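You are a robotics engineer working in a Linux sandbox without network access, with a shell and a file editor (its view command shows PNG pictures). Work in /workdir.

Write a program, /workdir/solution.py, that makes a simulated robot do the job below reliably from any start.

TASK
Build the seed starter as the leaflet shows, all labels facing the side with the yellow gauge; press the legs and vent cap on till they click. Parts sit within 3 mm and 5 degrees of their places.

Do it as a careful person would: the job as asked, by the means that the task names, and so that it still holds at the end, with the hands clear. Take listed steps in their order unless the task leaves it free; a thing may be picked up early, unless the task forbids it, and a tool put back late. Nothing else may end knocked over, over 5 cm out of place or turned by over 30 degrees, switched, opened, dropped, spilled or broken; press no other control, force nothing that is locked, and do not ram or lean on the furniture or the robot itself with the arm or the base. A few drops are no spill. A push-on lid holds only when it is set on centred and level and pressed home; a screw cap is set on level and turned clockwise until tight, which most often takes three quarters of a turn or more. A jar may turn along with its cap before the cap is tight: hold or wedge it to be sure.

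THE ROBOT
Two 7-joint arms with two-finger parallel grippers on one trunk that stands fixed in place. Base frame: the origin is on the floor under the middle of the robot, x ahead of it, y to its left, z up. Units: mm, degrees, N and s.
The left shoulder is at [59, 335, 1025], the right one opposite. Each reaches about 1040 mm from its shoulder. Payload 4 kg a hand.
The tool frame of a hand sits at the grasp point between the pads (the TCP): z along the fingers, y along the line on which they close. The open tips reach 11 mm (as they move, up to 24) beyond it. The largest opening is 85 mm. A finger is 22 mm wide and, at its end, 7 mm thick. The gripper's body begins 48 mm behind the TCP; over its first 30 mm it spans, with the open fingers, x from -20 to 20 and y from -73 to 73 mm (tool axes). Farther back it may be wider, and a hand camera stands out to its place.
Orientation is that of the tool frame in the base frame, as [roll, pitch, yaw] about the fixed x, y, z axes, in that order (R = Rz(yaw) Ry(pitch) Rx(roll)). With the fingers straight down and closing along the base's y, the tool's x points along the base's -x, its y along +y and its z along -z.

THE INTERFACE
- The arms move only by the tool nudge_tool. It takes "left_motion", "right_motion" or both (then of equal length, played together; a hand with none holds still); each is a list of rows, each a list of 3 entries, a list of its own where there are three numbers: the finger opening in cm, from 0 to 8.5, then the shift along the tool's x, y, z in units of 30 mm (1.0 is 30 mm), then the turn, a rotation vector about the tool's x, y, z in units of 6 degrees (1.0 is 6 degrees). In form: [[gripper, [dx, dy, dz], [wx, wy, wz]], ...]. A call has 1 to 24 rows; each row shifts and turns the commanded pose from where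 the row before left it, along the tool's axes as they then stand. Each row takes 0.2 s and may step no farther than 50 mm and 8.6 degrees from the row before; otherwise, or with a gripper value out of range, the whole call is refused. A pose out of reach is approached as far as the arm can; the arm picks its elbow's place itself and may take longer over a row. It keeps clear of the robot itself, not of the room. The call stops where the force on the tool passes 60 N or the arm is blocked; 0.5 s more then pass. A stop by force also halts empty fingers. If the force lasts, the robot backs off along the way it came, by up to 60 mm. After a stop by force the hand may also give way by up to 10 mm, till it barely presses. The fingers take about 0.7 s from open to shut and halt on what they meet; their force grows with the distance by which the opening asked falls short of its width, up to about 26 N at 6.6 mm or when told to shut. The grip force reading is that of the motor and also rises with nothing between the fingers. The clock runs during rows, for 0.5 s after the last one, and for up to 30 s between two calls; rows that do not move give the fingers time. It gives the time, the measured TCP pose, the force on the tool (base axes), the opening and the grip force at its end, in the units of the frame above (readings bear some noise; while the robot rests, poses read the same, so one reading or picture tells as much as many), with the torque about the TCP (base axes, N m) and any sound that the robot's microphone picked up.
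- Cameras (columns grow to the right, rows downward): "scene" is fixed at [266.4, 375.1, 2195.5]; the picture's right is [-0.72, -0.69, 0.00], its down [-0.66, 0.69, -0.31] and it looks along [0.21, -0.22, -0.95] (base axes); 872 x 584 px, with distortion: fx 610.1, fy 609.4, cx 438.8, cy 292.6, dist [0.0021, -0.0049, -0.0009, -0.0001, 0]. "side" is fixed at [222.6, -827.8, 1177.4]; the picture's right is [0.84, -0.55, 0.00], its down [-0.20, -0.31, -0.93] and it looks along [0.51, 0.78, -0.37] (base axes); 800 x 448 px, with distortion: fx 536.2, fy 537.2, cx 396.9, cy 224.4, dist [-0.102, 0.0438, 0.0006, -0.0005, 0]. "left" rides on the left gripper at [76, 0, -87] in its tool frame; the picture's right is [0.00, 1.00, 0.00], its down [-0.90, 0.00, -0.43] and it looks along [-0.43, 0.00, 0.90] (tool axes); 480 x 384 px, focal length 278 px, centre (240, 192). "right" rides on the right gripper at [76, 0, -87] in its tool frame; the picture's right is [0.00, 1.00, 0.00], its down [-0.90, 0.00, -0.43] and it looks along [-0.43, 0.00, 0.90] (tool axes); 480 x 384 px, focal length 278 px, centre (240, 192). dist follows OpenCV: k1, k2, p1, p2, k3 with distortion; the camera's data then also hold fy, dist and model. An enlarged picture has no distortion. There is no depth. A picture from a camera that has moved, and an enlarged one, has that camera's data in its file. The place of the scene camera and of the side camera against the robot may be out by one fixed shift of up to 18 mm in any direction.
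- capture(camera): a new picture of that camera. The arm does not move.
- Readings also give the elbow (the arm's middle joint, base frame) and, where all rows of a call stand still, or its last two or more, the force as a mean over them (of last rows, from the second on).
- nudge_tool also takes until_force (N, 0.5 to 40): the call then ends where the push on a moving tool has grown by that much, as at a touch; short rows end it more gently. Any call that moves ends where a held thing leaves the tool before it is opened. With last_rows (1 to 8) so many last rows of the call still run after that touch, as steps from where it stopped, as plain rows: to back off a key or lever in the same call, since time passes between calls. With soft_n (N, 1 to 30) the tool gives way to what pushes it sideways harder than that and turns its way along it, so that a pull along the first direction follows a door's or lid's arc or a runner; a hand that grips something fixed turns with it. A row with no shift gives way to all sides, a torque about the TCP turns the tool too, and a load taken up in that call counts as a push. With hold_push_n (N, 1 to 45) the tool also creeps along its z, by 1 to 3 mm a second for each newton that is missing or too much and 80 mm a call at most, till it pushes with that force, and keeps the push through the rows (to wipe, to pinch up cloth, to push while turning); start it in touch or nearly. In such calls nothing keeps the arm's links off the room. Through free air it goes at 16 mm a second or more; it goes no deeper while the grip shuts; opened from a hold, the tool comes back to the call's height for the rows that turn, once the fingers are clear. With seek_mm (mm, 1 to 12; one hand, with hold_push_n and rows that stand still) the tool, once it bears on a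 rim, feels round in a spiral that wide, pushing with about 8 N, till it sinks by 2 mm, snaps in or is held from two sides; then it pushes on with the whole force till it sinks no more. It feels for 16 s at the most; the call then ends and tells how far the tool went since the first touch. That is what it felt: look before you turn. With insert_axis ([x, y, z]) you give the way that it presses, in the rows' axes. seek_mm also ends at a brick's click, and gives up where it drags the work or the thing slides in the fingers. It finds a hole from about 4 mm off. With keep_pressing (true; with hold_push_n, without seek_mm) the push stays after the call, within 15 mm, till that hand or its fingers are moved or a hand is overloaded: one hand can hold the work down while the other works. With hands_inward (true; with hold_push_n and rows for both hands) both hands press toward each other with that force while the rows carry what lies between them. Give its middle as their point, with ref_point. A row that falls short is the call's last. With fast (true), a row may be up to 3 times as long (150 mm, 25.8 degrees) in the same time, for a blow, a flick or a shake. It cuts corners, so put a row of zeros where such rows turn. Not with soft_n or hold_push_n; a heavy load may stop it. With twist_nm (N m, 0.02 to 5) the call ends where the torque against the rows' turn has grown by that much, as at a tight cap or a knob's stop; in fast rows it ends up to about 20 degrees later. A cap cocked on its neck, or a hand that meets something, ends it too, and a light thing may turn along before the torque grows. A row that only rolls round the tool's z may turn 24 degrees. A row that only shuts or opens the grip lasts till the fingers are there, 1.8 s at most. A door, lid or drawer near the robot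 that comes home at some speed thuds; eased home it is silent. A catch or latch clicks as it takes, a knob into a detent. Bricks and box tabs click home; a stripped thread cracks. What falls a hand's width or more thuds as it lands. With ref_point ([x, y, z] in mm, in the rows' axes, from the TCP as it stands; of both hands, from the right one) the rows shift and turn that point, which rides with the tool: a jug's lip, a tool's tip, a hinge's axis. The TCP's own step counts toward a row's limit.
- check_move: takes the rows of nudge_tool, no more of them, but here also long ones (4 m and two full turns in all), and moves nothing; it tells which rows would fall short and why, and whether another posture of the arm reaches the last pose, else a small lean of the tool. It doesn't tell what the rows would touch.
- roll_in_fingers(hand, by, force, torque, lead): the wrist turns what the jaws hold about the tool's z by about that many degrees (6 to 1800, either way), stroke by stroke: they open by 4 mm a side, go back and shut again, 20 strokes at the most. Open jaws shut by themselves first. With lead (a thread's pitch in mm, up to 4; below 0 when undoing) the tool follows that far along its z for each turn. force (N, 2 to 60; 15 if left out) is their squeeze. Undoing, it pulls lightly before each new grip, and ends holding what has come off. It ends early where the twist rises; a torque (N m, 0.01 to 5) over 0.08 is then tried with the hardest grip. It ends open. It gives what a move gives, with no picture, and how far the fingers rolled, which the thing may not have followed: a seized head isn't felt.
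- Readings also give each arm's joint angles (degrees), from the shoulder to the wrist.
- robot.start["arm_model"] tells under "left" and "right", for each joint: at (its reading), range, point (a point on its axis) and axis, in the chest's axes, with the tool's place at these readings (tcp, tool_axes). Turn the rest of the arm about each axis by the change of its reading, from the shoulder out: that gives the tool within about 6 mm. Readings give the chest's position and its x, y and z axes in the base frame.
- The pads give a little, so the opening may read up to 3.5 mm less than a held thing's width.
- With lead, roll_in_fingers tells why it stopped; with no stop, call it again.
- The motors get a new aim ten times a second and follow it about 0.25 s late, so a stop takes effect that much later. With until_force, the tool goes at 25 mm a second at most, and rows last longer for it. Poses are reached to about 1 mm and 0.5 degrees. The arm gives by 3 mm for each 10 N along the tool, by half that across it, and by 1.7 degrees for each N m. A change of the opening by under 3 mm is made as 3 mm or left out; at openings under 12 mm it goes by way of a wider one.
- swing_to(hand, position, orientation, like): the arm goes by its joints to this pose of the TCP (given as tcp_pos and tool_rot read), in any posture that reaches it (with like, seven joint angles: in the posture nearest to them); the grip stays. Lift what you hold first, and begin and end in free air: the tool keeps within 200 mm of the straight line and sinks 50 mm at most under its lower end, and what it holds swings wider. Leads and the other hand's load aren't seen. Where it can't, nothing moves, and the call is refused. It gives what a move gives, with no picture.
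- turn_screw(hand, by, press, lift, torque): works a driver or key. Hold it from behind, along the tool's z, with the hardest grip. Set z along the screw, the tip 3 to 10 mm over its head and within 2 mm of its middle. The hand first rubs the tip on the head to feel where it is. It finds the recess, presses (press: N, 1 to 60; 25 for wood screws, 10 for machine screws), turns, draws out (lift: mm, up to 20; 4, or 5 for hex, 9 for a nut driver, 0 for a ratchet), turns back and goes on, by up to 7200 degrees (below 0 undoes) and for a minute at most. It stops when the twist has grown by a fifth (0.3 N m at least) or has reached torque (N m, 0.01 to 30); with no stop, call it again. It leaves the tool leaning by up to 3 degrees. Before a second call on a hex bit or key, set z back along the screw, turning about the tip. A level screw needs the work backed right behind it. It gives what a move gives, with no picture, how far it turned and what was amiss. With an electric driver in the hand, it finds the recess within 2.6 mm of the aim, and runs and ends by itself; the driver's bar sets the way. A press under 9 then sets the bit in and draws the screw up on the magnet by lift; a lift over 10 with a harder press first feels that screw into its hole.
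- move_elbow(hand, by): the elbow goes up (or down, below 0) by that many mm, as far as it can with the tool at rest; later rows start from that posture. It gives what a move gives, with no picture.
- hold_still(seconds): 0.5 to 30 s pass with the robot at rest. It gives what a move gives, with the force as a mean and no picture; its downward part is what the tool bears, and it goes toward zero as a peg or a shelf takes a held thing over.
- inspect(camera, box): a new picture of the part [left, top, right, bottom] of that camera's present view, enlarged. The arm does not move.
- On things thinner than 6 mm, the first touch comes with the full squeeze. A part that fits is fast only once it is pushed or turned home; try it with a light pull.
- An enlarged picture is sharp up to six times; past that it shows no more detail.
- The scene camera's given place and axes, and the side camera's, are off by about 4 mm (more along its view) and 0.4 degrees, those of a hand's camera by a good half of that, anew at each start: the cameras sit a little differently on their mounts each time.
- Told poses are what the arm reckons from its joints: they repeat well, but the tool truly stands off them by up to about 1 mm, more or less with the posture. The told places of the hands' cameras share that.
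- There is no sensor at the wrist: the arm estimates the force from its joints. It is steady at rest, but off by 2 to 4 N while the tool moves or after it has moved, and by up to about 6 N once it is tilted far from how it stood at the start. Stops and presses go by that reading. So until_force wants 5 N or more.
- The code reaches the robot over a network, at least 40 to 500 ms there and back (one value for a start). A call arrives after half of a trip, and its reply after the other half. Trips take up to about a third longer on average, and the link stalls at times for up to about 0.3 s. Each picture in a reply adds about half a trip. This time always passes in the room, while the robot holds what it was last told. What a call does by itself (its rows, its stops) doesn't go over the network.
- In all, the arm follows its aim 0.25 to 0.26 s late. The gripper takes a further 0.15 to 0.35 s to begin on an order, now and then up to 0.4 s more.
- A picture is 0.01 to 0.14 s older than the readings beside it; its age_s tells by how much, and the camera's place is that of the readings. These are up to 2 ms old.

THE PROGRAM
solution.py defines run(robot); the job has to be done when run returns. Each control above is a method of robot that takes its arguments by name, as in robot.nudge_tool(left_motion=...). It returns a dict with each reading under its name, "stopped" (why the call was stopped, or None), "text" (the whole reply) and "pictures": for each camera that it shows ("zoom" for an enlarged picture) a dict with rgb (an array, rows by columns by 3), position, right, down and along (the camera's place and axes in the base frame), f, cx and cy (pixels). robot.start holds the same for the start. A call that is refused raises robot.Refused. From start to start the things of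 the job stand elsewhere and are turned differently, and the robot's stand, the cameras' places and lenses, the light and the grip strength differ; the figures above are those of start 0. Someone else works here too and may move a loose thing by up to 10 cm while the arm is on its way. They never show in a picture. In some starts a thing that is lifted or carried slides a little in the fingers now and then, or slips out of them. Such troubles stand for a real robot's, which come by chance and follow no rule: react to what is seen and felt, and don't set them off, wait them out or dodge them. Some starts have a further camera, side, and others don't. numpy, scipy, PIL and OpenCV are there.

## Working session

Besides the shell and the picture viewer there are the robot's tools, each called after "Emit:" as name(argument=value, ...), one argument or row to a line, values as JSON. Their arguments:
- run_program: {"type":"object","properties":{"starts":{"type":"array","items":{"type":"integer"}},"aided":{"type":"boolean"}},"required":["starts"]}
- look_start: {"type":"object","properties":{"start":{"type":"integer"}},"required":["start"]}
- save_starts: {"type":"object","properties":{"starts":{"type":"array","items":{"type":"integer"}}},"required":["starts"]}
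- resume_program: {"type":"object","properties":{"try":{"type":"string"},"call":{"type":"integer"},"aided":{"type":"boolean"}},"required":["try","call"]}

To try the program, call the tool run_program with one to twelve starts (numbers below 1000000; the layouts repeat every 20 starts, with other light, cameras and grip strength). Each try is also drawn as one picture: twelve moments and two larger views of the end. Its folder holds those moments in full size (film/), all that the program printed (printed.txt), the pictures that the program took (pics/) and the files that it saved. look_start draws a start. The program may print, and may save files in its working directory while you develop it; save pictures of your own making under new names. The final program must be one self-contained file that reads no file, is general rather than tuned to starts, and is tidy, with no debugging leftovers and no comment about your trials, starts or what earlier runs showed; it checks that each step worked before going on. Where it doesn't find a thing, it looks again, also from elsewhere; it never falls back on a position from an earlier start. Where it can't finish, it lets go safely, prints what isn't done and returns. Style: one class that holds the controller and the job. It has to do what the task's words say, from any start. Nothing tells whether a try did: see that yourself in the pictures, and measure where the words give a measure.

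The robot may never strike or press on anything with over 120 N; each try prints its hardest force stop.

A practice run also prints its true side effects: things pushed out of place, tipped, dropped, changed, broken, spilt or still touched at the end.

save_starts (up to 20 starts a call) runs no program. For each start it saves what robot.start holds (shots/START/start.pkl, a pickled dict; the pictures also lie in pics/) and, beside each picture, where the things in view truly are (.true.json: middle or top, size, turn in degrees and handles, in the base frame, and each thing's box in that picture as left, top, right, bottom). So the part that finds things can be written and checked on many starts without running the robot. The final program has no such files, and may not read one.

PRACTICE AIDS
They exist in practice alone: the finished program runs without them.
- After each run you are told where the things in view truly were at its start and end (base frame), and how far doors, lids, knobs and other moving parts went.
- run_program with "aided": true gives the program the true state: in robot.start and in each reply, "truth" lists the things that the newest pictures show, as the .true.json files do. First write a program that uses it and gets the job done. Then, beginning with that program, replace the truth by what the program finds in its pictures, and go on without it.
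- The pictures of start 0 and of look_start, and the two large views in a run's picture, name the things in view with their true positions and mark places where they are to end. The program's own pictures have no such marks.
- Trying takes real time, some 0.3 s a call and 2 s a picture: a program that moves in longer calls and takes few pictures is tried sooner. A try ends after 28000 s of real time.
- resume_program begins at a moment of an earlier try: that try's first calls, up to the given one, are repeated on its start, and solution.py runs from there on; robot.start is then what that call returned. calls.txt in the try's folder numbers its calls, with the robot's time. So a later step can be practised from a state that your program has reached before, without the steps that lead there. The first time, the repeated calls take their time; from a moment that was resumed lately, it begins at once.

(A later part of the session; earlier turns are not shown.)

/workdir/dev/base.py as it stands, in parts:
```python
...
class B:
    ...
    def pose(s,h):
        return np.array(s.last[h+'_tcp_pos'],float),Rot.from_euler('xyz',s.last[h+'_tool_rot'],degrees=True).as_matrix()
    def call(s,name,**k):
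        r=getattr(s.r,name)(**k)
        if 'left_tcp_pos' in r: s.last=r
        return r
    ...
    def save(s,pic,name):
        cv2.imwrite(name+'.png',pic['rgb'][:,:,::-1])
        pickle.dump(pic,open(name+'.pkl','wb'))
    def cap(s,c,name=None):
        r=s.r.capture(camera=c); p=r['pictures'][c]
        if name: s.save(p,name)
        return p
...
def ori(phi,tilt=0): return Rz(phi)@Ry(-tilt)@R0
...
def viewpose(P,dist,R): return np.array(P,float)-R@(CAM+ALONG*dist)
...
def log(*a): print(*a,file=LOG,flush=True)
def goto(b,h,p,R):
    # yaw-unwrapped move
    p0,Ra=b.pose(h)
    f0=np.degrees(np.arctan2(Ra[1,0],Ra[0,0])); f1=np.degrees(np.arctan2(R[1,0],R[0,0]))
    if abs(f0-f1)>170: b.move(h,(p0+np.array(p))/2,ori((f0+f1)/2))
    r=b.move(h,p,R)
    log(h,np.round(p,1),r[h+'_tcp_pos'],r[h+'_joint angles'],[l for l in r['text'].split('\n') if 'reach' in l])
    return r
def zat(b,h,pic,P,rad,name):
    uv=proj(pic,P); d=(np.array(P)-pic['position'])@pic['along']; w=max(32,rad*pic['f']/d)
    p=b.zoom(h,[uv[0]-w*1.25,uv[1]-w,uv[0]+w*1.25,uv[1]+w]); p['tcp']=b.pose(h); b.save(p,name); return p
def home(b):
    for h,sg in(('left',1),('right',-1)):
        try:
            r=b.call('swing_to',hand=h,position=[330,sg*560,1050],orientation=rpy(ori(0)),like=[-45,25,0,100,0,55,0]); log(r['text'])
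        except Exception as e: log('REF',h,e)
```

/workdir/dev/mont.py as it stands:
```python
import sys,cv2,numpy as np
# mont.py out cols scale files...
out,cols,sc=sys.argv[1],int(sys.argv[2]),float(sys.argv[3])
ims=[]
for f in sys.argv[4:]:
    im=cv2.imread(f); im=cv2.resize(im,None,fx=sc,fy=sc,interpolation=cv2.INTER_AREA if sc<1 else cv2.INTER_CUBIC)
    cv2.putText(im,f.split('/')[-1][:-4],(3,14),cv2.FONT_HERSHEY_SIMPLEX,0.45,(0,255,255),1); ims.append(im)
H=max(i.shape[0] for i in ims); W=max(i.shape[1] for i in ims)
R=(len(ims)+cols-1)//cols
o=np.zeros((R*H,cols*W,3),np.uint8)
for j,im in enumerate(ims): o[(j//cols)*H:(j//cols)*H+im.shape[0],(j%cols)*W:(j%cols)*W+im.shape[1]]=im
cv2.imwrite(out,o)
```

```bash
cd /workdir; D=$(ls -d runs/*_start6|tail -1); grep -vE "ft_force|torque|grip_|chest|elbow" $D/log.txt | cut -c1-900; python3 dev/mont.py pics/a.png 4 1 $D/T?.png $D/G{8.5,2.6,side,back}.png
```

```text
time_s: 0.0
left_tcp_pos: [453.0, 76.3, 1040.4]
left_tool_rot: [-180.0, -0.1, 179.9]
left_joint angles: [18.6, 24.1, -21.8, 78.8, 8.8, 78.8, 139.7]
right_tcp_pos: [480.7, -253.6, 1024.1]
right_tool_rot: [179.9, 0.1, -180.0]
right_joint angles: [-34.0, 37.7, -77.9, 88.1, 37.0, 84.0, 134.8]
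time_s: 5.8
left_tcp_pos: [329.5, 559.6, 1050.1]
left_tool_rot: [179.8, -0.2, -0.2]
left_joint angles: [-48.1, 7.2, -8.3, 98.1, 0.8, 74.7, 39.9]
right_tcp_pos: [480.7, -253.6, 1024.1]
right_tool_rot: [179.9, 0.1, -180.0]
right_joint angles: [-34.0, 37.7, -77.9, 88.1, 37.0, 84.0, 134.8]
time_s: 11.4
left_tcp_pos: [329.7, 559.6, 1050.0]
left_tool_rot: [179.8, -0.2, -0.2]
left_joint angles: [-48.1, 7.3, -8.3, 98.1, 0.8, 74.7, 39.9]
right_tcp_pos: [329.7, -560.3, 1050.5]
right_tool_rot: [180.0, 0.1, 0.1]
right_joint angles: [-52.7, 7.7, -13.8, 97.7, 1.9, 74.9, 38.7]
right [580.   60.  894.1] [582.2, 59.1, 894.9] [35.1, 43.5, -17.5, 78.5, 41.4, 48.3, -71.4] []
right [610.   30.  894.1] [610.1, 31.2, 893.5] [-2.3, 63.2, -64.9, 65.8, 39.0, 61.1, 40.7] []
right [610.   90.  894.1] [608.1, 77.6, 894.0] [42.6, 74.9, -16.8, 5.8, 32.0, 106.3, -96.5] ['right hand out of reach, approached as far as the arm can: row 8 (row 8: joint 4 at its end (1 is at the shoulder); short by 3.0 mm and 4.0 degrees)']
right [641.5  60.  883.8] [641.3, 60.2, 882.3] [28.8, 68.6, -29.6, 22.8, 27.0, 91.3, -39.5] []
right [610.   28.5 883.8] [609.9, 28.9, 884.9] [27.3, 57.5, -17.8, 45.1, 15.6, 79.3, -130.4] []
right [610.   91.5 883.8] [610.0, 92.0, 883.9] [29.6, 68.3, -43.1, 27.3, 39.6, 90.9, 42.3] []
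right [589.8  35.9 883.8] [589.9, 36.3, 883.8] [30.9, 54.7, -9.6, 49.9, 8.0, 76.2, -168.5] []
right [556.4   6.4 865.4] [555.5, 7.0, 865.2] [55.5, 41.0, 39.6, 118.9, 56.9, -39.1, -54.2] []
right [600.   0. 900.] [600.7, -1.2, 899.9] [29.0, 51.4, -5.3, 53.3, 4.2, 75.4, -33.4] []
corr [599.8, -0.7, 899.7] [-179.9, 0.0, 0.0]
corr [599.9, 0.4, 900.5] [179.8, 0.2, 0.0]
corr [600.3, 0.1, 899.8] [-179.8, -0.1, 0.0]
step [600.3, -0.1, 899.3] [-179.9, -0.1, 0.0]
step [600.3, -0.1, 899.4] [-179.8, -0.1, 0.0]
step [600.3, -0.1, 899.4] [-179.8, -0.1, 0.0]
step [600.3, -0.1, 899.4] [-179.8, -0.1, 0.0]
step [600.3, -0.1, 899.4] [-179.8, -0.1, 0.0]
step [600.3, -0.1, 899.4] [-179.9, -0.1, 0.0]
right [550   0 950] [549.7, -0.2, 950.0] [22.7, 45.0, -25.3, 60.8, 18.4, 77.5, 44.7] []
left [ 550.   196.3 1111.5] [551.7, 196.7, 1109.5] [-39.0, 44.4, -34.2, 86.3, -55.2, 82.3, 121.4] []
8.5 85.1 70.0
5.0 50.4 71.5
2.6 26.3 73.0
1.6 16.5 74.3
0 0.0 75.7
right [550   0 950] [549.3, 0.2, 950.2] [31.6, 42.9, -4.6, 60.9, 2.9, 76.3, -35.5] []
right [550   0 950] [550.4, 0.4, 949.4] [41.4, 43.1, 16.4, 61.3, -11.5, 77.2, -116.9] []
{'stopped': None, 'text': 'right hand would fall short: row 2 (row 2: joint 7 at its end (1 is at the shoulder); short by 693.0 mm and 0.0 degrees; no clear posture reaches the last pose from here)', 'right hand would fall short': 'row 2 (row 2: joint 7 at its end (1 is at the shoulder); short by 693.0 mm and 0.0 degrees; no clear posture reaches the last pose from here)', 'pictures': {}}
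```

View /workdir/pics/a.png

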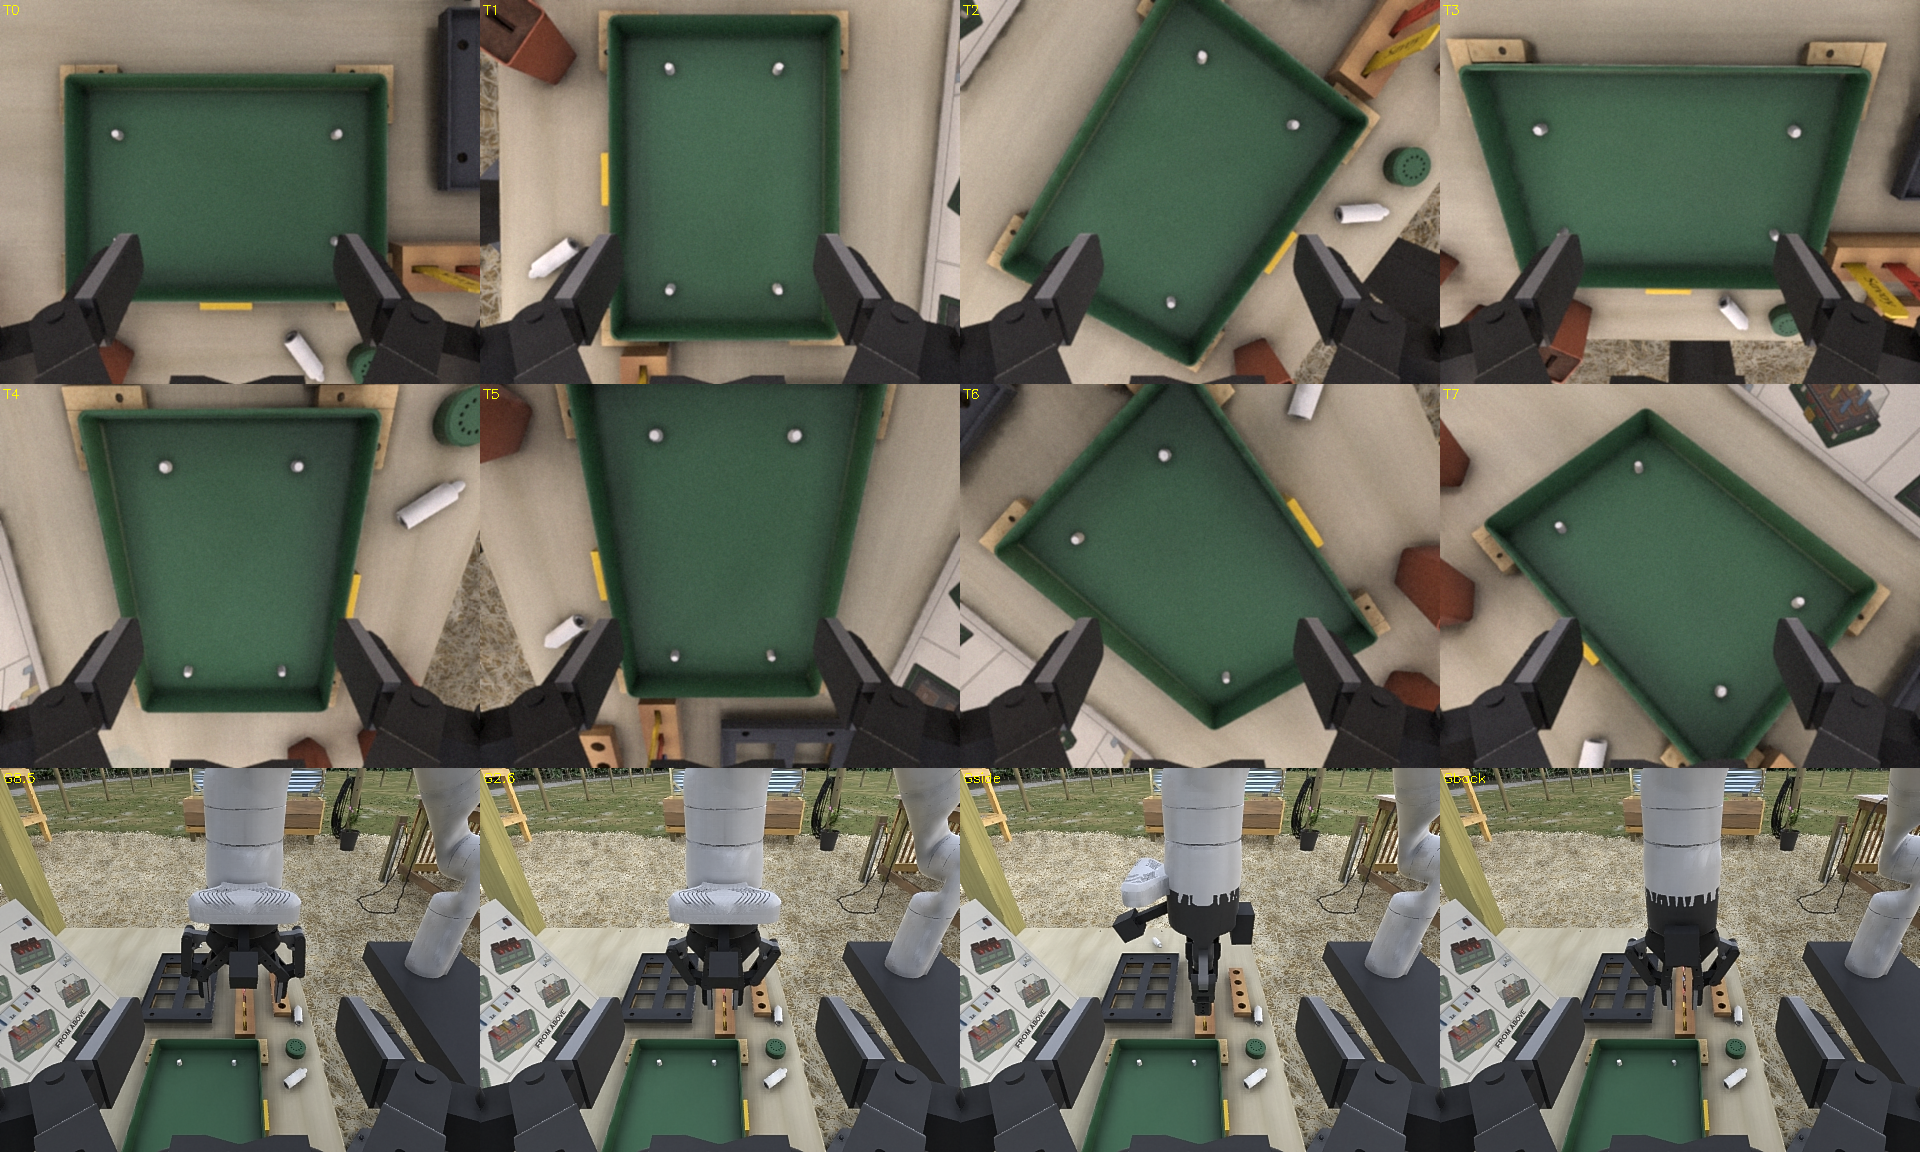

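```bash
cd /workdir
cat > dev/ba.py <<'E'
import sys,pickle,glob,numpy as np,cv2
from scipy.optimize import least_squares
from scipy.spatial.transform import Rotation as Rot
D='runs/005_start6'
P=[pickle.load(open(f'{D}/T{i}.pkl','rb')) for i in range(8)]
obs=[]
def ray(p,uv):
    d=p['along']+p['right']*(uv[0]-p['cx'])/p['f']+p['down']*(uv[1]-p['cy'])/p['f']; return d
for i,p in enumerate(P):
    im=p['rgb'].astype(float); g=((im[...,1]>im[...,0]*1.25)&(im[...,1]>im[...,2]*1.1)).astype(np.uint8)
    n,lab,st,c=cv2.connectedComponentsWithStats(1-g)
    for k in range(1,n):
        if 25<st[k,4]<300:
            m=cv2.dilate((lab==k).astype(np.uint8),np.ones((5,5)))>0
            if im[lab==k].max()<150: continue
            r=im[...,0]; bg=np.median(r[m&(lab!=k)]); w=np.clip((r-bg)/40,0,1)*m
            ys,xs=np.mgrid[:384,:480]; uv=np.array([(w*xs).sum(),(w*ys).sum()])/w.sum()
            d=ray(p,uv); X=p['position']+d*(748-p['position'][2])/d[2]
            print(i,uv.round(2),X.round(1),round(w.sum(),1))
            if abs(abs(X[1]-58)-102)<10: obs.append((i,uv,(1 if X[0]>620 else -1,1 if X[1]>58 else -1)))
def res(x,half):
    out=[]
    for i,uv,(a,b) in obs:
        p=P[i]; Rc=np.stack([p['right'],p['down'],p['along']],1)
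        c=p['position']+Rc@x[6:9]; Rc=Rc@Rot.from_rotvec(np.radians(x[9:12])).as_matrix()
        X=x[:3]+Rot.from_euler('z',x[3],degrees=True).apply([a*x[4],b*x[5],0])
        d=Rc.T@(X-c); out+=list(p['f']*d[:2]/d[2]+[p['cx']+half,p['cy']+half]-uv)
    return np.r_[out,x[6:9]/2*.2,x[9:12]/.25*.2]
for half in(0,-.5):
    r=least_squares(res,[620,58,748,0,50,100,0,0,0,0,0,0],args=(half,)); print(r.x.round(2),np.sqrt(np.mean(r.fun**2)))
for p in P[:3]:
    t,R=p['tcp']; print((R.T@(p['position']-t)).round(2),(R.T@p['along']).round(4),(R.T@p['right']).round(4))
E
python3 dev/ba.py
```

```text
0 [116.86 134.38] [664.2 173.3 748. ] 122.3
0 [335.94 134.3 ] [664.2 -29.5 748. ] 124.4
1 [189.31  68.52] [563.3 172.6 748. ] 126.6
1 [297.14  68.33] [661.9 172.6 748. ] 135.7
1 [189.62 288.72] [562.6 -29.9 748. ] 122.6
1 [296.96 288.31] [661.9 -29.8 748. ] 127.2
2 [241.51  57.21] [665.6 -32.1 748. ] 141.9
2 [332.4 124.5] [566.5 -31.8 748. ] 128.6
2 [210.56 301.53] [566.9 170.4 748. ] 117.6
3 [ 99.85 129.65] [665.5 172.3 748. ] 164.4
3 [353.62 131.55] [665.  -30.5 748. ] 163.5
4 [296.89  82.31] [566.  -32.6 748. ] 140.6
4 [165.21  82.86] [665.1 -32.7 748. ] 165.6
4 [187.71 287.02] [665.1 169.2 748. ] 111.7
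4 [281.33 286.38] [565.9 168.7 748. ] 98.0
5 [175.55  51.11] [563.5 172.5 748. ] 175.8
5 [314.    51.39] [662.5 172.5 748. ] 184.2
5 [194.46 271.15] [563.  -29.4 748. ] 107.2
5 [290.19 270.73] [661.5 -28.9 748. ] 110.5
6 [204.15  70.88] [565.1 -33.7 748. ] 155.4
6 [117.3  154.21] [664.  -33.5 748. ] 151.4
6 [265.56 292.46] [663.3 167.4 748. ] 108.4
7 [198.13  83.05] [661.9 174.  748. ] 113.8
7 [120.34 143.24] [562.7 173.8 748. ] 123.3
7 [357.11 218.02] [662.1 -28.7 748. ] 151.5
7 [280.32 306.62] [563.3 -29.2 748. ] 144.0
[ 6.10150e+02  1.22052e+03  7.44860e+02  1.30000e-01  5.02900e+01
 -1.04852e+03  1.97000e+00  0.00000e+00  1.00000e-02 -1.00000e-02
  1.90000e-01  3.00000e-02] 0.07440961995446777
[ 5.96510e+02  5.89622e+03  7.46090e+02  1.60000e-01  5.00700e+01
 -5.72473e+03  1.65000e+00 -0.00000e+00  1.00000e-02 -0.00000e+00
  1.60000e-01  2.00000e-02] 0.06234280753907885
[ 74.49   0.14 -87.13] [-4.308e-01  8.000e-04  9.025e-01] [ 5.e-04  1.e+00 -6.e-04]
[ 75.08  -0.86 -86.66] [-4.310e-01  4.000e-04  9.024e-01] [-2.e-04  1.e+00 -5.e-04]
[ 75.99   0.54 -86.62] [-4.303e-01  1.000e-04  9.027e-01] [-7.e-04  1.e+00 -5.e-04]
```

```bash
cd /workdir; sed -i 's/abs(abs(X\[1\]-58)-102)<10/True/; s/^            print(i,uv.*$//' dev/ba.py; python3 dev/ba.py; python3 - <<'E'
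import pickle,numpy as np,glob
from scipy.spatial.transform import Rotation as Rot
o=[]
for i in range(20):
    s=pickle.load(open(f'shots/{i}/start.pkl','rb'))
    for h in('left','right'):
        p=s['pictures'][h]; R=Rot.from_euler('xyz',s[h+'_tool_rot'],degrees=True).as_matrix()
        o.append(np.r_[R.T@(p['position']-s[h+'_tcp_pos']),R.T@p['along'],R.T@p['right'],p['f']])
o=np.array(o); np.set_printoptions(suppress=True,precision=4); print(o.mean(0),o.std(0))
E
```

```text
[ 6.1383e+02  6.9940e+01  7.4664e+02  9.2000e-01  4.9340e+01  1.0084e+02
 -1.3000e-01 -6.9000e-01  2.3400e+00 -3.7000e-01  4.1000e-01 -9.2000e-01] 0.43450374734273406
[ 6.1382e+02  6.9960e+01  7.4663e+02  9.3000e-01  4.9350e+01  1.0087e+02
 -3.0000e-01 -8.5000e-01  2.3400e+00 -3.1000e-01  3.5000e-01 -9.2000e-01] 0.436560860952864
[ 74.49   0.14 -87.13] [-4.308e-01  8.000e-04  9.025e-01] [ 5.e-04  1.e+00 -6.e-04]
[ 75.08  -0.86 -86.66] [-4.310e-01  4.000e-04  9.024e-01] [-2.e-04  1.e+00 -5.e-04]
[ 75.99   0.54 -86.62] [-4.303e-01  1.000e-04  9.027e-01] [-7.e-04  1.e+00 -5.e-04]
[ 75.8495  -0.1179 -87.2064  -0.43     0.0001   0.9028  -0.0002   1.
  -0.0002 277.6   ] [0.8165 0.8418 0.6387 0.0006 0.0008 0.0003 0.001  0.     0.0008 0.    ]
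```

```bash
cd /workdir; cat dev/base.py > solution.py; cat >> solution.py <<'E'
def run(robot):
    b=B(robot)
    home(b)
    h='right'
    def rel(p):
        t,R=b.pose(h); return (R.T@(p['position']-t)).round(2),(R.T@p['along']).round(4),t,p['age_s']
    r=robot.capture(camera=h); log(list(r),r['text'])
    C=np.array([614,70,745.])
    for i,(phi,t,d,off) in enumerate([(0,25,260,0),(90,25,260,0),(90,25,170,50),(90,25,170,-50),(45,25,240,0),(-90,0,250,0),(90,0,250,0),(-130,0,250,0),(130,10,250,0),(45,45,250,0)]):
        R=ori(phi,t); goto(b,h,viewpose(C+[0,off,0],d,R),R)
        if i<3:
            for k in range(2):
                p=b.cap(h); log('  a',rel(p))
        b.call('hold_still',seconds=1)
        p=b.cap(h); p['tcp']=b.pose(h); b.save(p,f'T{i}'); log('  b',rel(p))
    # close views of parts
    def views(name,P,rad,poses,h):
        for i,(phi,t,d) in enumerate(poses):
            R=ori(phi,t); goto(b,h,viewpose(P,d,R),R); b.call('hold_still',seconds=0.5)
            p=b.cap(h); zat(b,h,p,P,rad,f'{name}{i}')
    views('peg',[564,-31,748],12,[(0,25,160),(0,-20,170),(60,60,230)],h)
    views('deck',[692,-242,760],105,[(0,25,260),(90,10,270),(-90,0,270),(0,55,330)],h)
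    views('leg',[684,-442,748],30,[(0,25,180),(90,0,180),(-60,50,200)],h)
    views('label',[546,-217,790],60,[(0,60,240),(0,25,200),(140,-10,230)],h)
    goto(b,h,[330,-560,1050],ori(0))
    h='left'
    views('pot',[558,470,780],45,[(0,25,200),(90,0,200),(-90,0,200),(0,65,260)],h)
    views('dome',[762,440,800],120,[(0,25,330),(-60,30,330),(30,60,380),(60,10,330)],h)
    views('chim',[762,440,838],22,[(0,25,190),(0,65,220)],h)
    views('cap',[465,-62,748],25,[(-60,25,200),(-80,60,260)],h)
E
```

```text
(no output)
```

Emit:
run_program(
  starts=[6],
)

```text
start 6: the program ran to its end; ended at 188 s after 145 calls; force stops 0; side effects: none; picture: runs/006_start6/film.png
truly, at the start (base frame, mm): pot deck middle [692.0, -242.0, 760.0], turned -90.0 degrees; sown pot middle [482.0, 594.0, 770.0], turned 158.0 degrees; sown pot middle [449.0, 463.0, 770.0], turned 79.0 degrees; sown pot middle [437.0, 282.0, 770.0], turned -25.0 degrees; sown pot middle [523.0, 316.0, 770.0], turned -46.0 degrees; sown pot middle [558.0, 470.0, 770.0], turned 107.0 degrees; sown pot middle [451.0, 184.0, 770.0], turned 145.0 degrees; red pot label middle [546.0, -217.0, 786.0], turned -90.0 degrees; yellow pot label middle [546.0, -103.0, 786.0], turned -90.0 degrees; blue pot label middle [546.0, -179.0, 786.0], turned -90.0 degrees; red pot label middle [546.0, -141.0, 786.0], turned -90.0 degrees; yellow pot label middle [546.0, -255.0, 786.0], turned -90.0 degrees; blue pot label middle [547.0, -293.0, 786.0], turned -90.0 degrees; humidity dome middle [762.0, 440.0, 794.0], turned -59.0 degrees; deck leg middle [684.0, -442.0, 748.0], turned 122.0 degrees; deck leg middle [427.0, -152.0, 748.0], turned -98.0 degrees
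truly, at the end (base frame, mm): pot deck middle [692.0, -242.0, 760.0], turned -90.0 degrees; sown pot middle [482.0, 594.0, 770.0], turned 158.0 degrees; sown pot middle [449.0, 463.0, 770.0], turned 79.0 degrees; sown pot middle [437.0, 282.0, 770.0], turned -25.0 degrees; sown pot middle [523.0, 316.0, 770.0], turned -46.0 degrees; sown pot middle [558.0, 470.0, 770.0], turned 107.0 degrees; sown pot middle [451.0, 184.0, 770.0], turned 145.0 degrees; red pot label middle [546.0, -217.0, 786.0], turned -90.0 degrees; yellow pot label middle [546.0, -103.0, 786.0], turned -90.0 degrees; blue pot label middle [546.0, -179.0, 786.0], turned -90.0 degrees; red pot label middle [543.0, -141.0, 786.0], turned -90.0 degrees; yellow pot label middle [546.0, -255.0, 786.0], turned -90.0 degrees; blue pot label middle [547.0, -293.0, 786.0], turned -90.0 degrees; humidity dome middle [762.0, 440.0, 794.0], turned -59.0 degrees; deck leg middle [684.0, -442.0, 748.0], turned 122.0 degrees; deck leg middle [427.0, -152.0, 748.0], turned -98.0 degrees
```

```bash
cd /workdir; D=$(ls -d runs/*_start6|tail -1); tail -n +35 $D/log.txt | cut -c1-200 | head -42; grep reach $D/log.txt| cut -c1-200; python3 dev/mont.py pics/a.png 5 0.8 $D/{peg,deck,leg,label,pot,dome,chim,cap}?.png
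```

```text
right_joint angles: [-52.7, 7.7, -13.8, 97.7, 1.9, 74.9, 38.7]
right_elbow: [88.8, -377.0, 1442.1]
chest position: [-0.1, 0.0, 1024.9]
chest axes: [[1.0, 0.0, 0.0], [0.0, 1.0, 0.0], [0.0, 0.0, 1.0]]
['stopped', 'text', 'taken', 'pictures'] taken
right [584.   70.  894.1] [586.3, 69.1, 895.2] [35.7, 44.9, -17.8, 75.8, 41.5, 50.0, -71.1] []
  a (array([ 74.63,   0.25, -86.95]), array([-0.43  ,  0.0013,  0.9029]), array([586.3,  69.1, 895.2]), 0.087)
  a (array([ 74.5 ,   0.25, -86.9 ]), array([-0.43  ,  0.0014,  0.9029]), array([586.3,  69.1, 895.2]), 0.1)
  b (array([ 74.54,   0.25, -86.99]), array([-0.4302,  0.0017,  0.9028]), array([586.2,  69.2, 895. ]), 0.104)
right [614.   40.  894.1] [613.6, 40.1, 894.9] [-1.2, 64.0, -65.5, 64.0, 39.5, 62.0, 40.8] []
  a (array([ 75.42,  -0.74, -86.03]), array([-4.323e-01,  4.000e-04,  9.018e-01]), array([613.6,  40.1, 894.9]), 0.091)
  a (array([ 74.47,  -0.35, -86.37]), array([-4.333e-01,  1.000e-04,  9.013e-01]), array([613.6,  40.1, 894.9]), 0.105)
  b (array([ 75.1 ,  -0.85, -86.97]), array([-0.4304,  0.    ,  0.9027]), array([614. ,  39.7, 894.1]), 0.109)
right [614.   89.3 804.1] [613.6, 90.4, 804.1] [5.4, 71.5, -60.0, 62.2, 42.3, 53.7, 39.2] []
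  a (array([ 75.33,  -0.6 , -86.57]), array([-4.312e-01, -3.000e-04,  9.023e-01]), array([613.6,  90.4, 804.1]), 0.108)
  a (array([ 75.37,  -0.6 , -86.66]), array([-4.311e-01, -2.000e-04,  9.023e-01]), array([613.6,  90.4, 804.1]), 0.088)
  b (array([ 75.33,  -0.6 , -86.57]), array([-4.310e-01, -5.000e-04,  9.024e-01]), array([613.7,  90.3, 804.1]), 0.092)
right [614.  -10.7 804.1] [614.2, -9.2, 802.6] [-7.6, 69.7, -62.4, 73.1, 43.3, 51.8, 43.0] []
  b (array([ 75.32,  -1.  , -86.79]), array([-4.309e-01, -4.000e-04,  9.024e-01]), array([614.3,  -9.4, 802.9]), 0.092)
right [592.7  48.7 874.1] [592.3, 49.2, 873.6] [11.2, 47.3, -39.2, 85.4, 43.0, 35.2, -20.4] []
  b (array([ 75.05,  -0.38, -87.2 ]), array([-4.316e-01,  9.000e-04,  9.021e-01]), array([592.2,  49.4, 873.8]), 0.087)
right [614.   38.5 883.8] [614.6, 37.7, 884.5] [31.3, 58.1, -7.0, 42.1, 6.2, 80.1, -126.6] []
  b (array([ 75.81,   0.62, -86.74]), array([-4.294e-01,  5.000e-04,  9.031e-01]), array([614. ,  38. , 884.1]), 0.103)
right [614.  101.5 883.8] [614.5, 101.2, 884.3] [33.2, 69.3, -30.6, 20.7, 28.3, 92.6, 46.5] []
  b (array([ 75.45,  -0.85, -86.57]), array([-4.305e-01,  3.000e-04,  9.026e-01]), array([614.9, 101.2, 884.3]), 0.088)
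right [593.8  45.9 883.8] [593.7, 45.7, 882.3] [34.8, 55.6, -0.8, 47.5, 0.8, 77.0, -165.2] []
  b (array([ 76.28,   0.72, -86.47]), array([-4.292e-01, -3.000e-04,  9.032e-01]), array([593.6,  45.6, 882.4]), 0.109)
right [609.5  75.3 887.1] [609.6, 75.4, 887.4] [22.8, 68.4, -47.5, 29.3, 33.4, 90.3, 86.0] []
  b (array([ 75.92,  -0.8 , -86.33]), array([-4.304e-01, -4.000e-04,  9.026e-01]), array([609.6,  75.4, 887.4]), 0.113)
right [560.4  16.4 865.4] [559.5, 16.2, 866.0] [15.4, 38.3, -18.6, 115.8, 8.8, -16.2, 9.6] []
  b (array([ 74.72,  -0.35, -87.25]), array([-4.313e-01, -1.000e-04,  9.023e-01]), array([559.7,  16.5, 865.8]), 0.103)
right [533.2 -31.  797.1] [533.3, -31.9, 796.4] [64.3, 46.0, 36.0, 105.6, -30.4, 16.9, -14.0] []
right [584.  -31.  811.5] [583.9, -30.5, 810.7] [27.2, 68.7, 7.1, 35.3, -14.5, 94.8, -22.2] []
right [ 517.5 -111.6  828.2] [516.3, -111.7, 828.9] [-41.0, 70.7, -57.0, 128.9, 18.2, -21.2, 63.2] []
right [ 662.  -242.   909.1] [662.8, -241.3, 910.0] [28.9, 34.5, 28.4, 94.8, -23.9, 30.6, 9.9] []
right [ 692.  -229.7  921.4] [691.6, -230.8, 921.9] [2.8, 50.6, -2.7, 51.5, -8.4, 77.1, 87.4] []
right [ 692.  -282.1  916.8] [691.7, -282.6, 917.3] [18.9, 53.8, 39.6, 52.2, -31.3, 82.6, -78.5] []
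right [ 557. -242.  935.] [557.3, -241.6, 935.5] [58.8, 30.2, 52.7, 140.8, 9.4, -34.7, -32.6] []
right [ 653.3 -442.   817.1] [652.4, -442.5, 816.6] [-41.1, 51.2, -45.8, 98.3, 66.6, 30.0, -40.9] []
right [ 684.  -440.6  823.5] [684.6, -440.9, 824.1] [-32.0, 70.7, -66.9, 57.1, 61.1, 82.4, 71.0] []
right [ 651.4 -385.5  815.8] [650.6, -385.3, 815.8] [-4.7, 59.4, -37.2, 95.8, 94.3, 76.4, -141.7] []
right [ 447.3 -217.   878.4] [502.9, -263.7, 860.7] [3.7, 53.7, -45.4, 145.2, 122.8, 90.9, -167.1] ['right hand out of reach, approached as far as the arm can: row 6 (row 6: joint 4 at its end (1 is a
right [ 447.3 -217.   878.4] [502.9, -263.7, 860.7] [3.7, 53.7, -45.4, 145.2, 122.8, 90.9, -167.1] ['right hand out of reach, approached as far as the arm can: row 6 (row 6: joint 4 at its end (1 is a
left [439.2 470.  874.9] [459.3, 468.7, 875.1] [-95.8, 70.2, -76.0, 145.2, -27.0, -34.3, 107.1] ['left hand out of reach, approached as far as the arm can: row 12 (row 12: joint 4 at its end (1 is at 
left [ 776.1  464.5 1019.2] [766.8, 459.1, 1018.5] [-6.3, 65.0, 6.2, 2.8, -176.5, -103.7, 130.8] ['left hand out of reach, approached as far as the arm can: row 8 (row 8: joint 4, 5 at its end (1 is a
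```

View /workdir/pics/a.png

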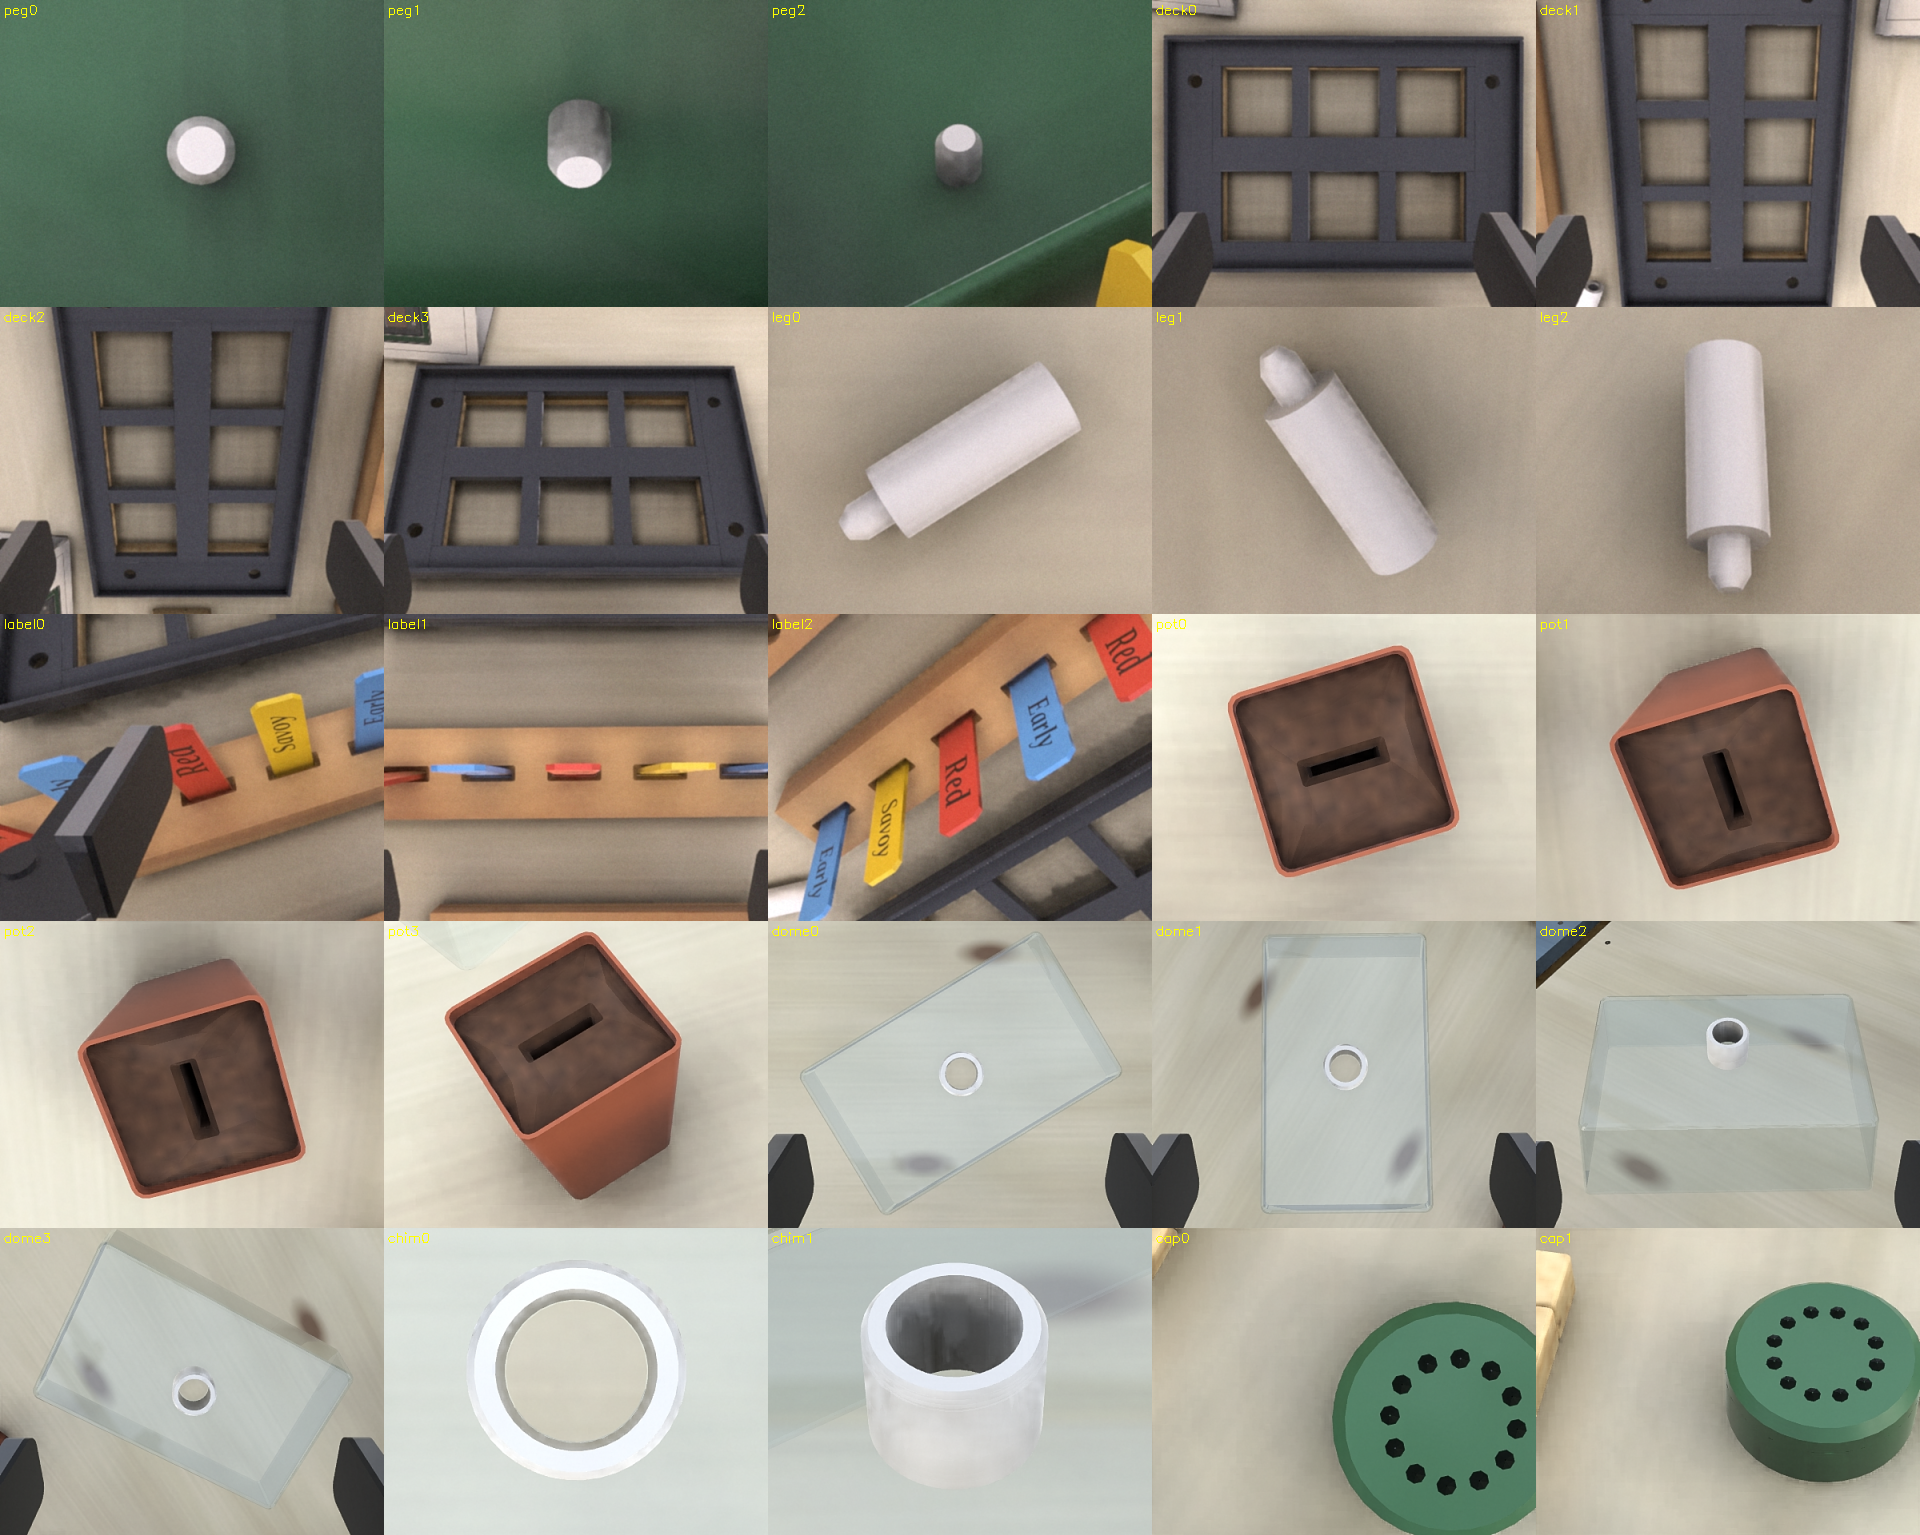

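```bash
cd /workdir; cat > dev/ba.py <<'E'
import sys,pickle,glob,numpy as np,cv2
from scipy.optimize import least_squares
from scipy.spatial.transform import Rotation as Rot
np.set_printoptions(suppress=True,precision=2,linewidth=150)
D='runs/006_start6'
P=[pickle.load(open(f'{D}/T{i}.pkl','rb')) for i in range(10)]
obs=[]
def ray(p,uv):
    d=p['along']+p['right']*(uv[0]-p['cx'])/p['f']+p['down']*(uv[1]-p['cy'])/p['f']; return d
for i,p in enumerate(P):
    im=p['rgb'].astype(float); g=((im[...,1]>im[...,0]*1.25)&(im[...,1]>im[...,2]*1.1)).astype(np.uint8)
    n,lab,st,c=cv2.connectedComponentsWithStats(1-g)
    for k in range(1,n):
        if 25<st[k,4]<500:
            m=cv2.dilate((lab==k).astype(np.uint8),np.ones((5,5)))>0
            if im[lab==k].max()<150: continue
            r=im[...,0]; top=np.percentile(r[lab==k],95); w=np.clip((r-0.8*top)/(0.15*top),0,1)*m
            ys,xs=np.mgrid[:384,:480]; uv=np.array([(w*xs).sum(),(w*ys).sum()])/w.sum()
            d=ray(p,uv); X=p['position']+d*(752-p['position'][2])/d[2]
            if abs(abs(X[1]-70)-100)<8: obs.append((i,uv,(1 if X[0]>614 else -1,1 if X[1]>70 else -1)))
print(len(obs))
A=np.array([-0.43,0,0.9028]); RC=np.stack([[0,1,0],np.cross(A,[0,1,0]),A],1)
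def res(x,mode):
    out=[]
    for i,uv,(a,b) in obs:
        p=P[i]; Rc=np.stack([p['right'],p['down'],p['along']],1); c=p['position']
        if mode: t,R=p['tcp']; c=t+R@[75.85,0,-87.2]
        if mode==2: Rc=R@RC
        c=c+Rc@x[6:9]; Rc=Rc@Rot.from_rotvec(np.radians(x[9:12])).as_matrix()
        X=x[:3]+Rot.from_euler('z',x[3],degrees=True).apply([a*x[4],b*x[5],0])
        d=Rc.T@(X-c); out+=list(p['f']*(1+x[12]/100)*d[:2]/d[2]+[p['cx']-.5,p['cy']-.5]-uv)
    return np.r_[out,x[6:9]/2.4*.2,x[9:12]/.25*.2,x[12]*fw]
for fw in (100,.01):
  for mode in(0,1,2):
    r=least_squares(res,[620,58,748,0,50,100,0,0,0,0,0,0,0],args=(mode,)); print(mode,r.x,np.sqrt(np.mean(r.fun[:-7]**2)))
E
python3 dev/ba.py
```

```text
30
0 [613.92  70.14 751.96  -0.02  49.98 102.15   0.44   0.12  -1.08  -0.13   0.12   0.02  -0.  ] 0.28424433158128554
1 [614.71  70.31 752.54   0.18  49.96 102.09   0.39   0.05  -0.86  -0.19   0.13  -0.18  -0.  ] 0.29151262697022123
2 [614.79  70.5  752.77   0.13  49.9  102.03   0.3    0.03  -0.88  -0.2    0.17  -0.15  -0.  ] 0.2866351601566233
0 [613.92  70.15 752.13  -0.02  49.96 102.14   0.41   0.18   0.22  -0.11   0.13   0.01  -0.66] 0.26872337704451543
1 [614.71  70.32 752.69   0.18  49.94 102.09   0.37   0.1    0.25  -0.17   0.13  -0.18  -0.56] 0.2804924541417161
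2 [614.79  70.51 752.92   0.14  49.88 102.02   0.27   0.08   0.25  -0.19   0.17  -0.16  -0.57] 0.27514173907041267
```

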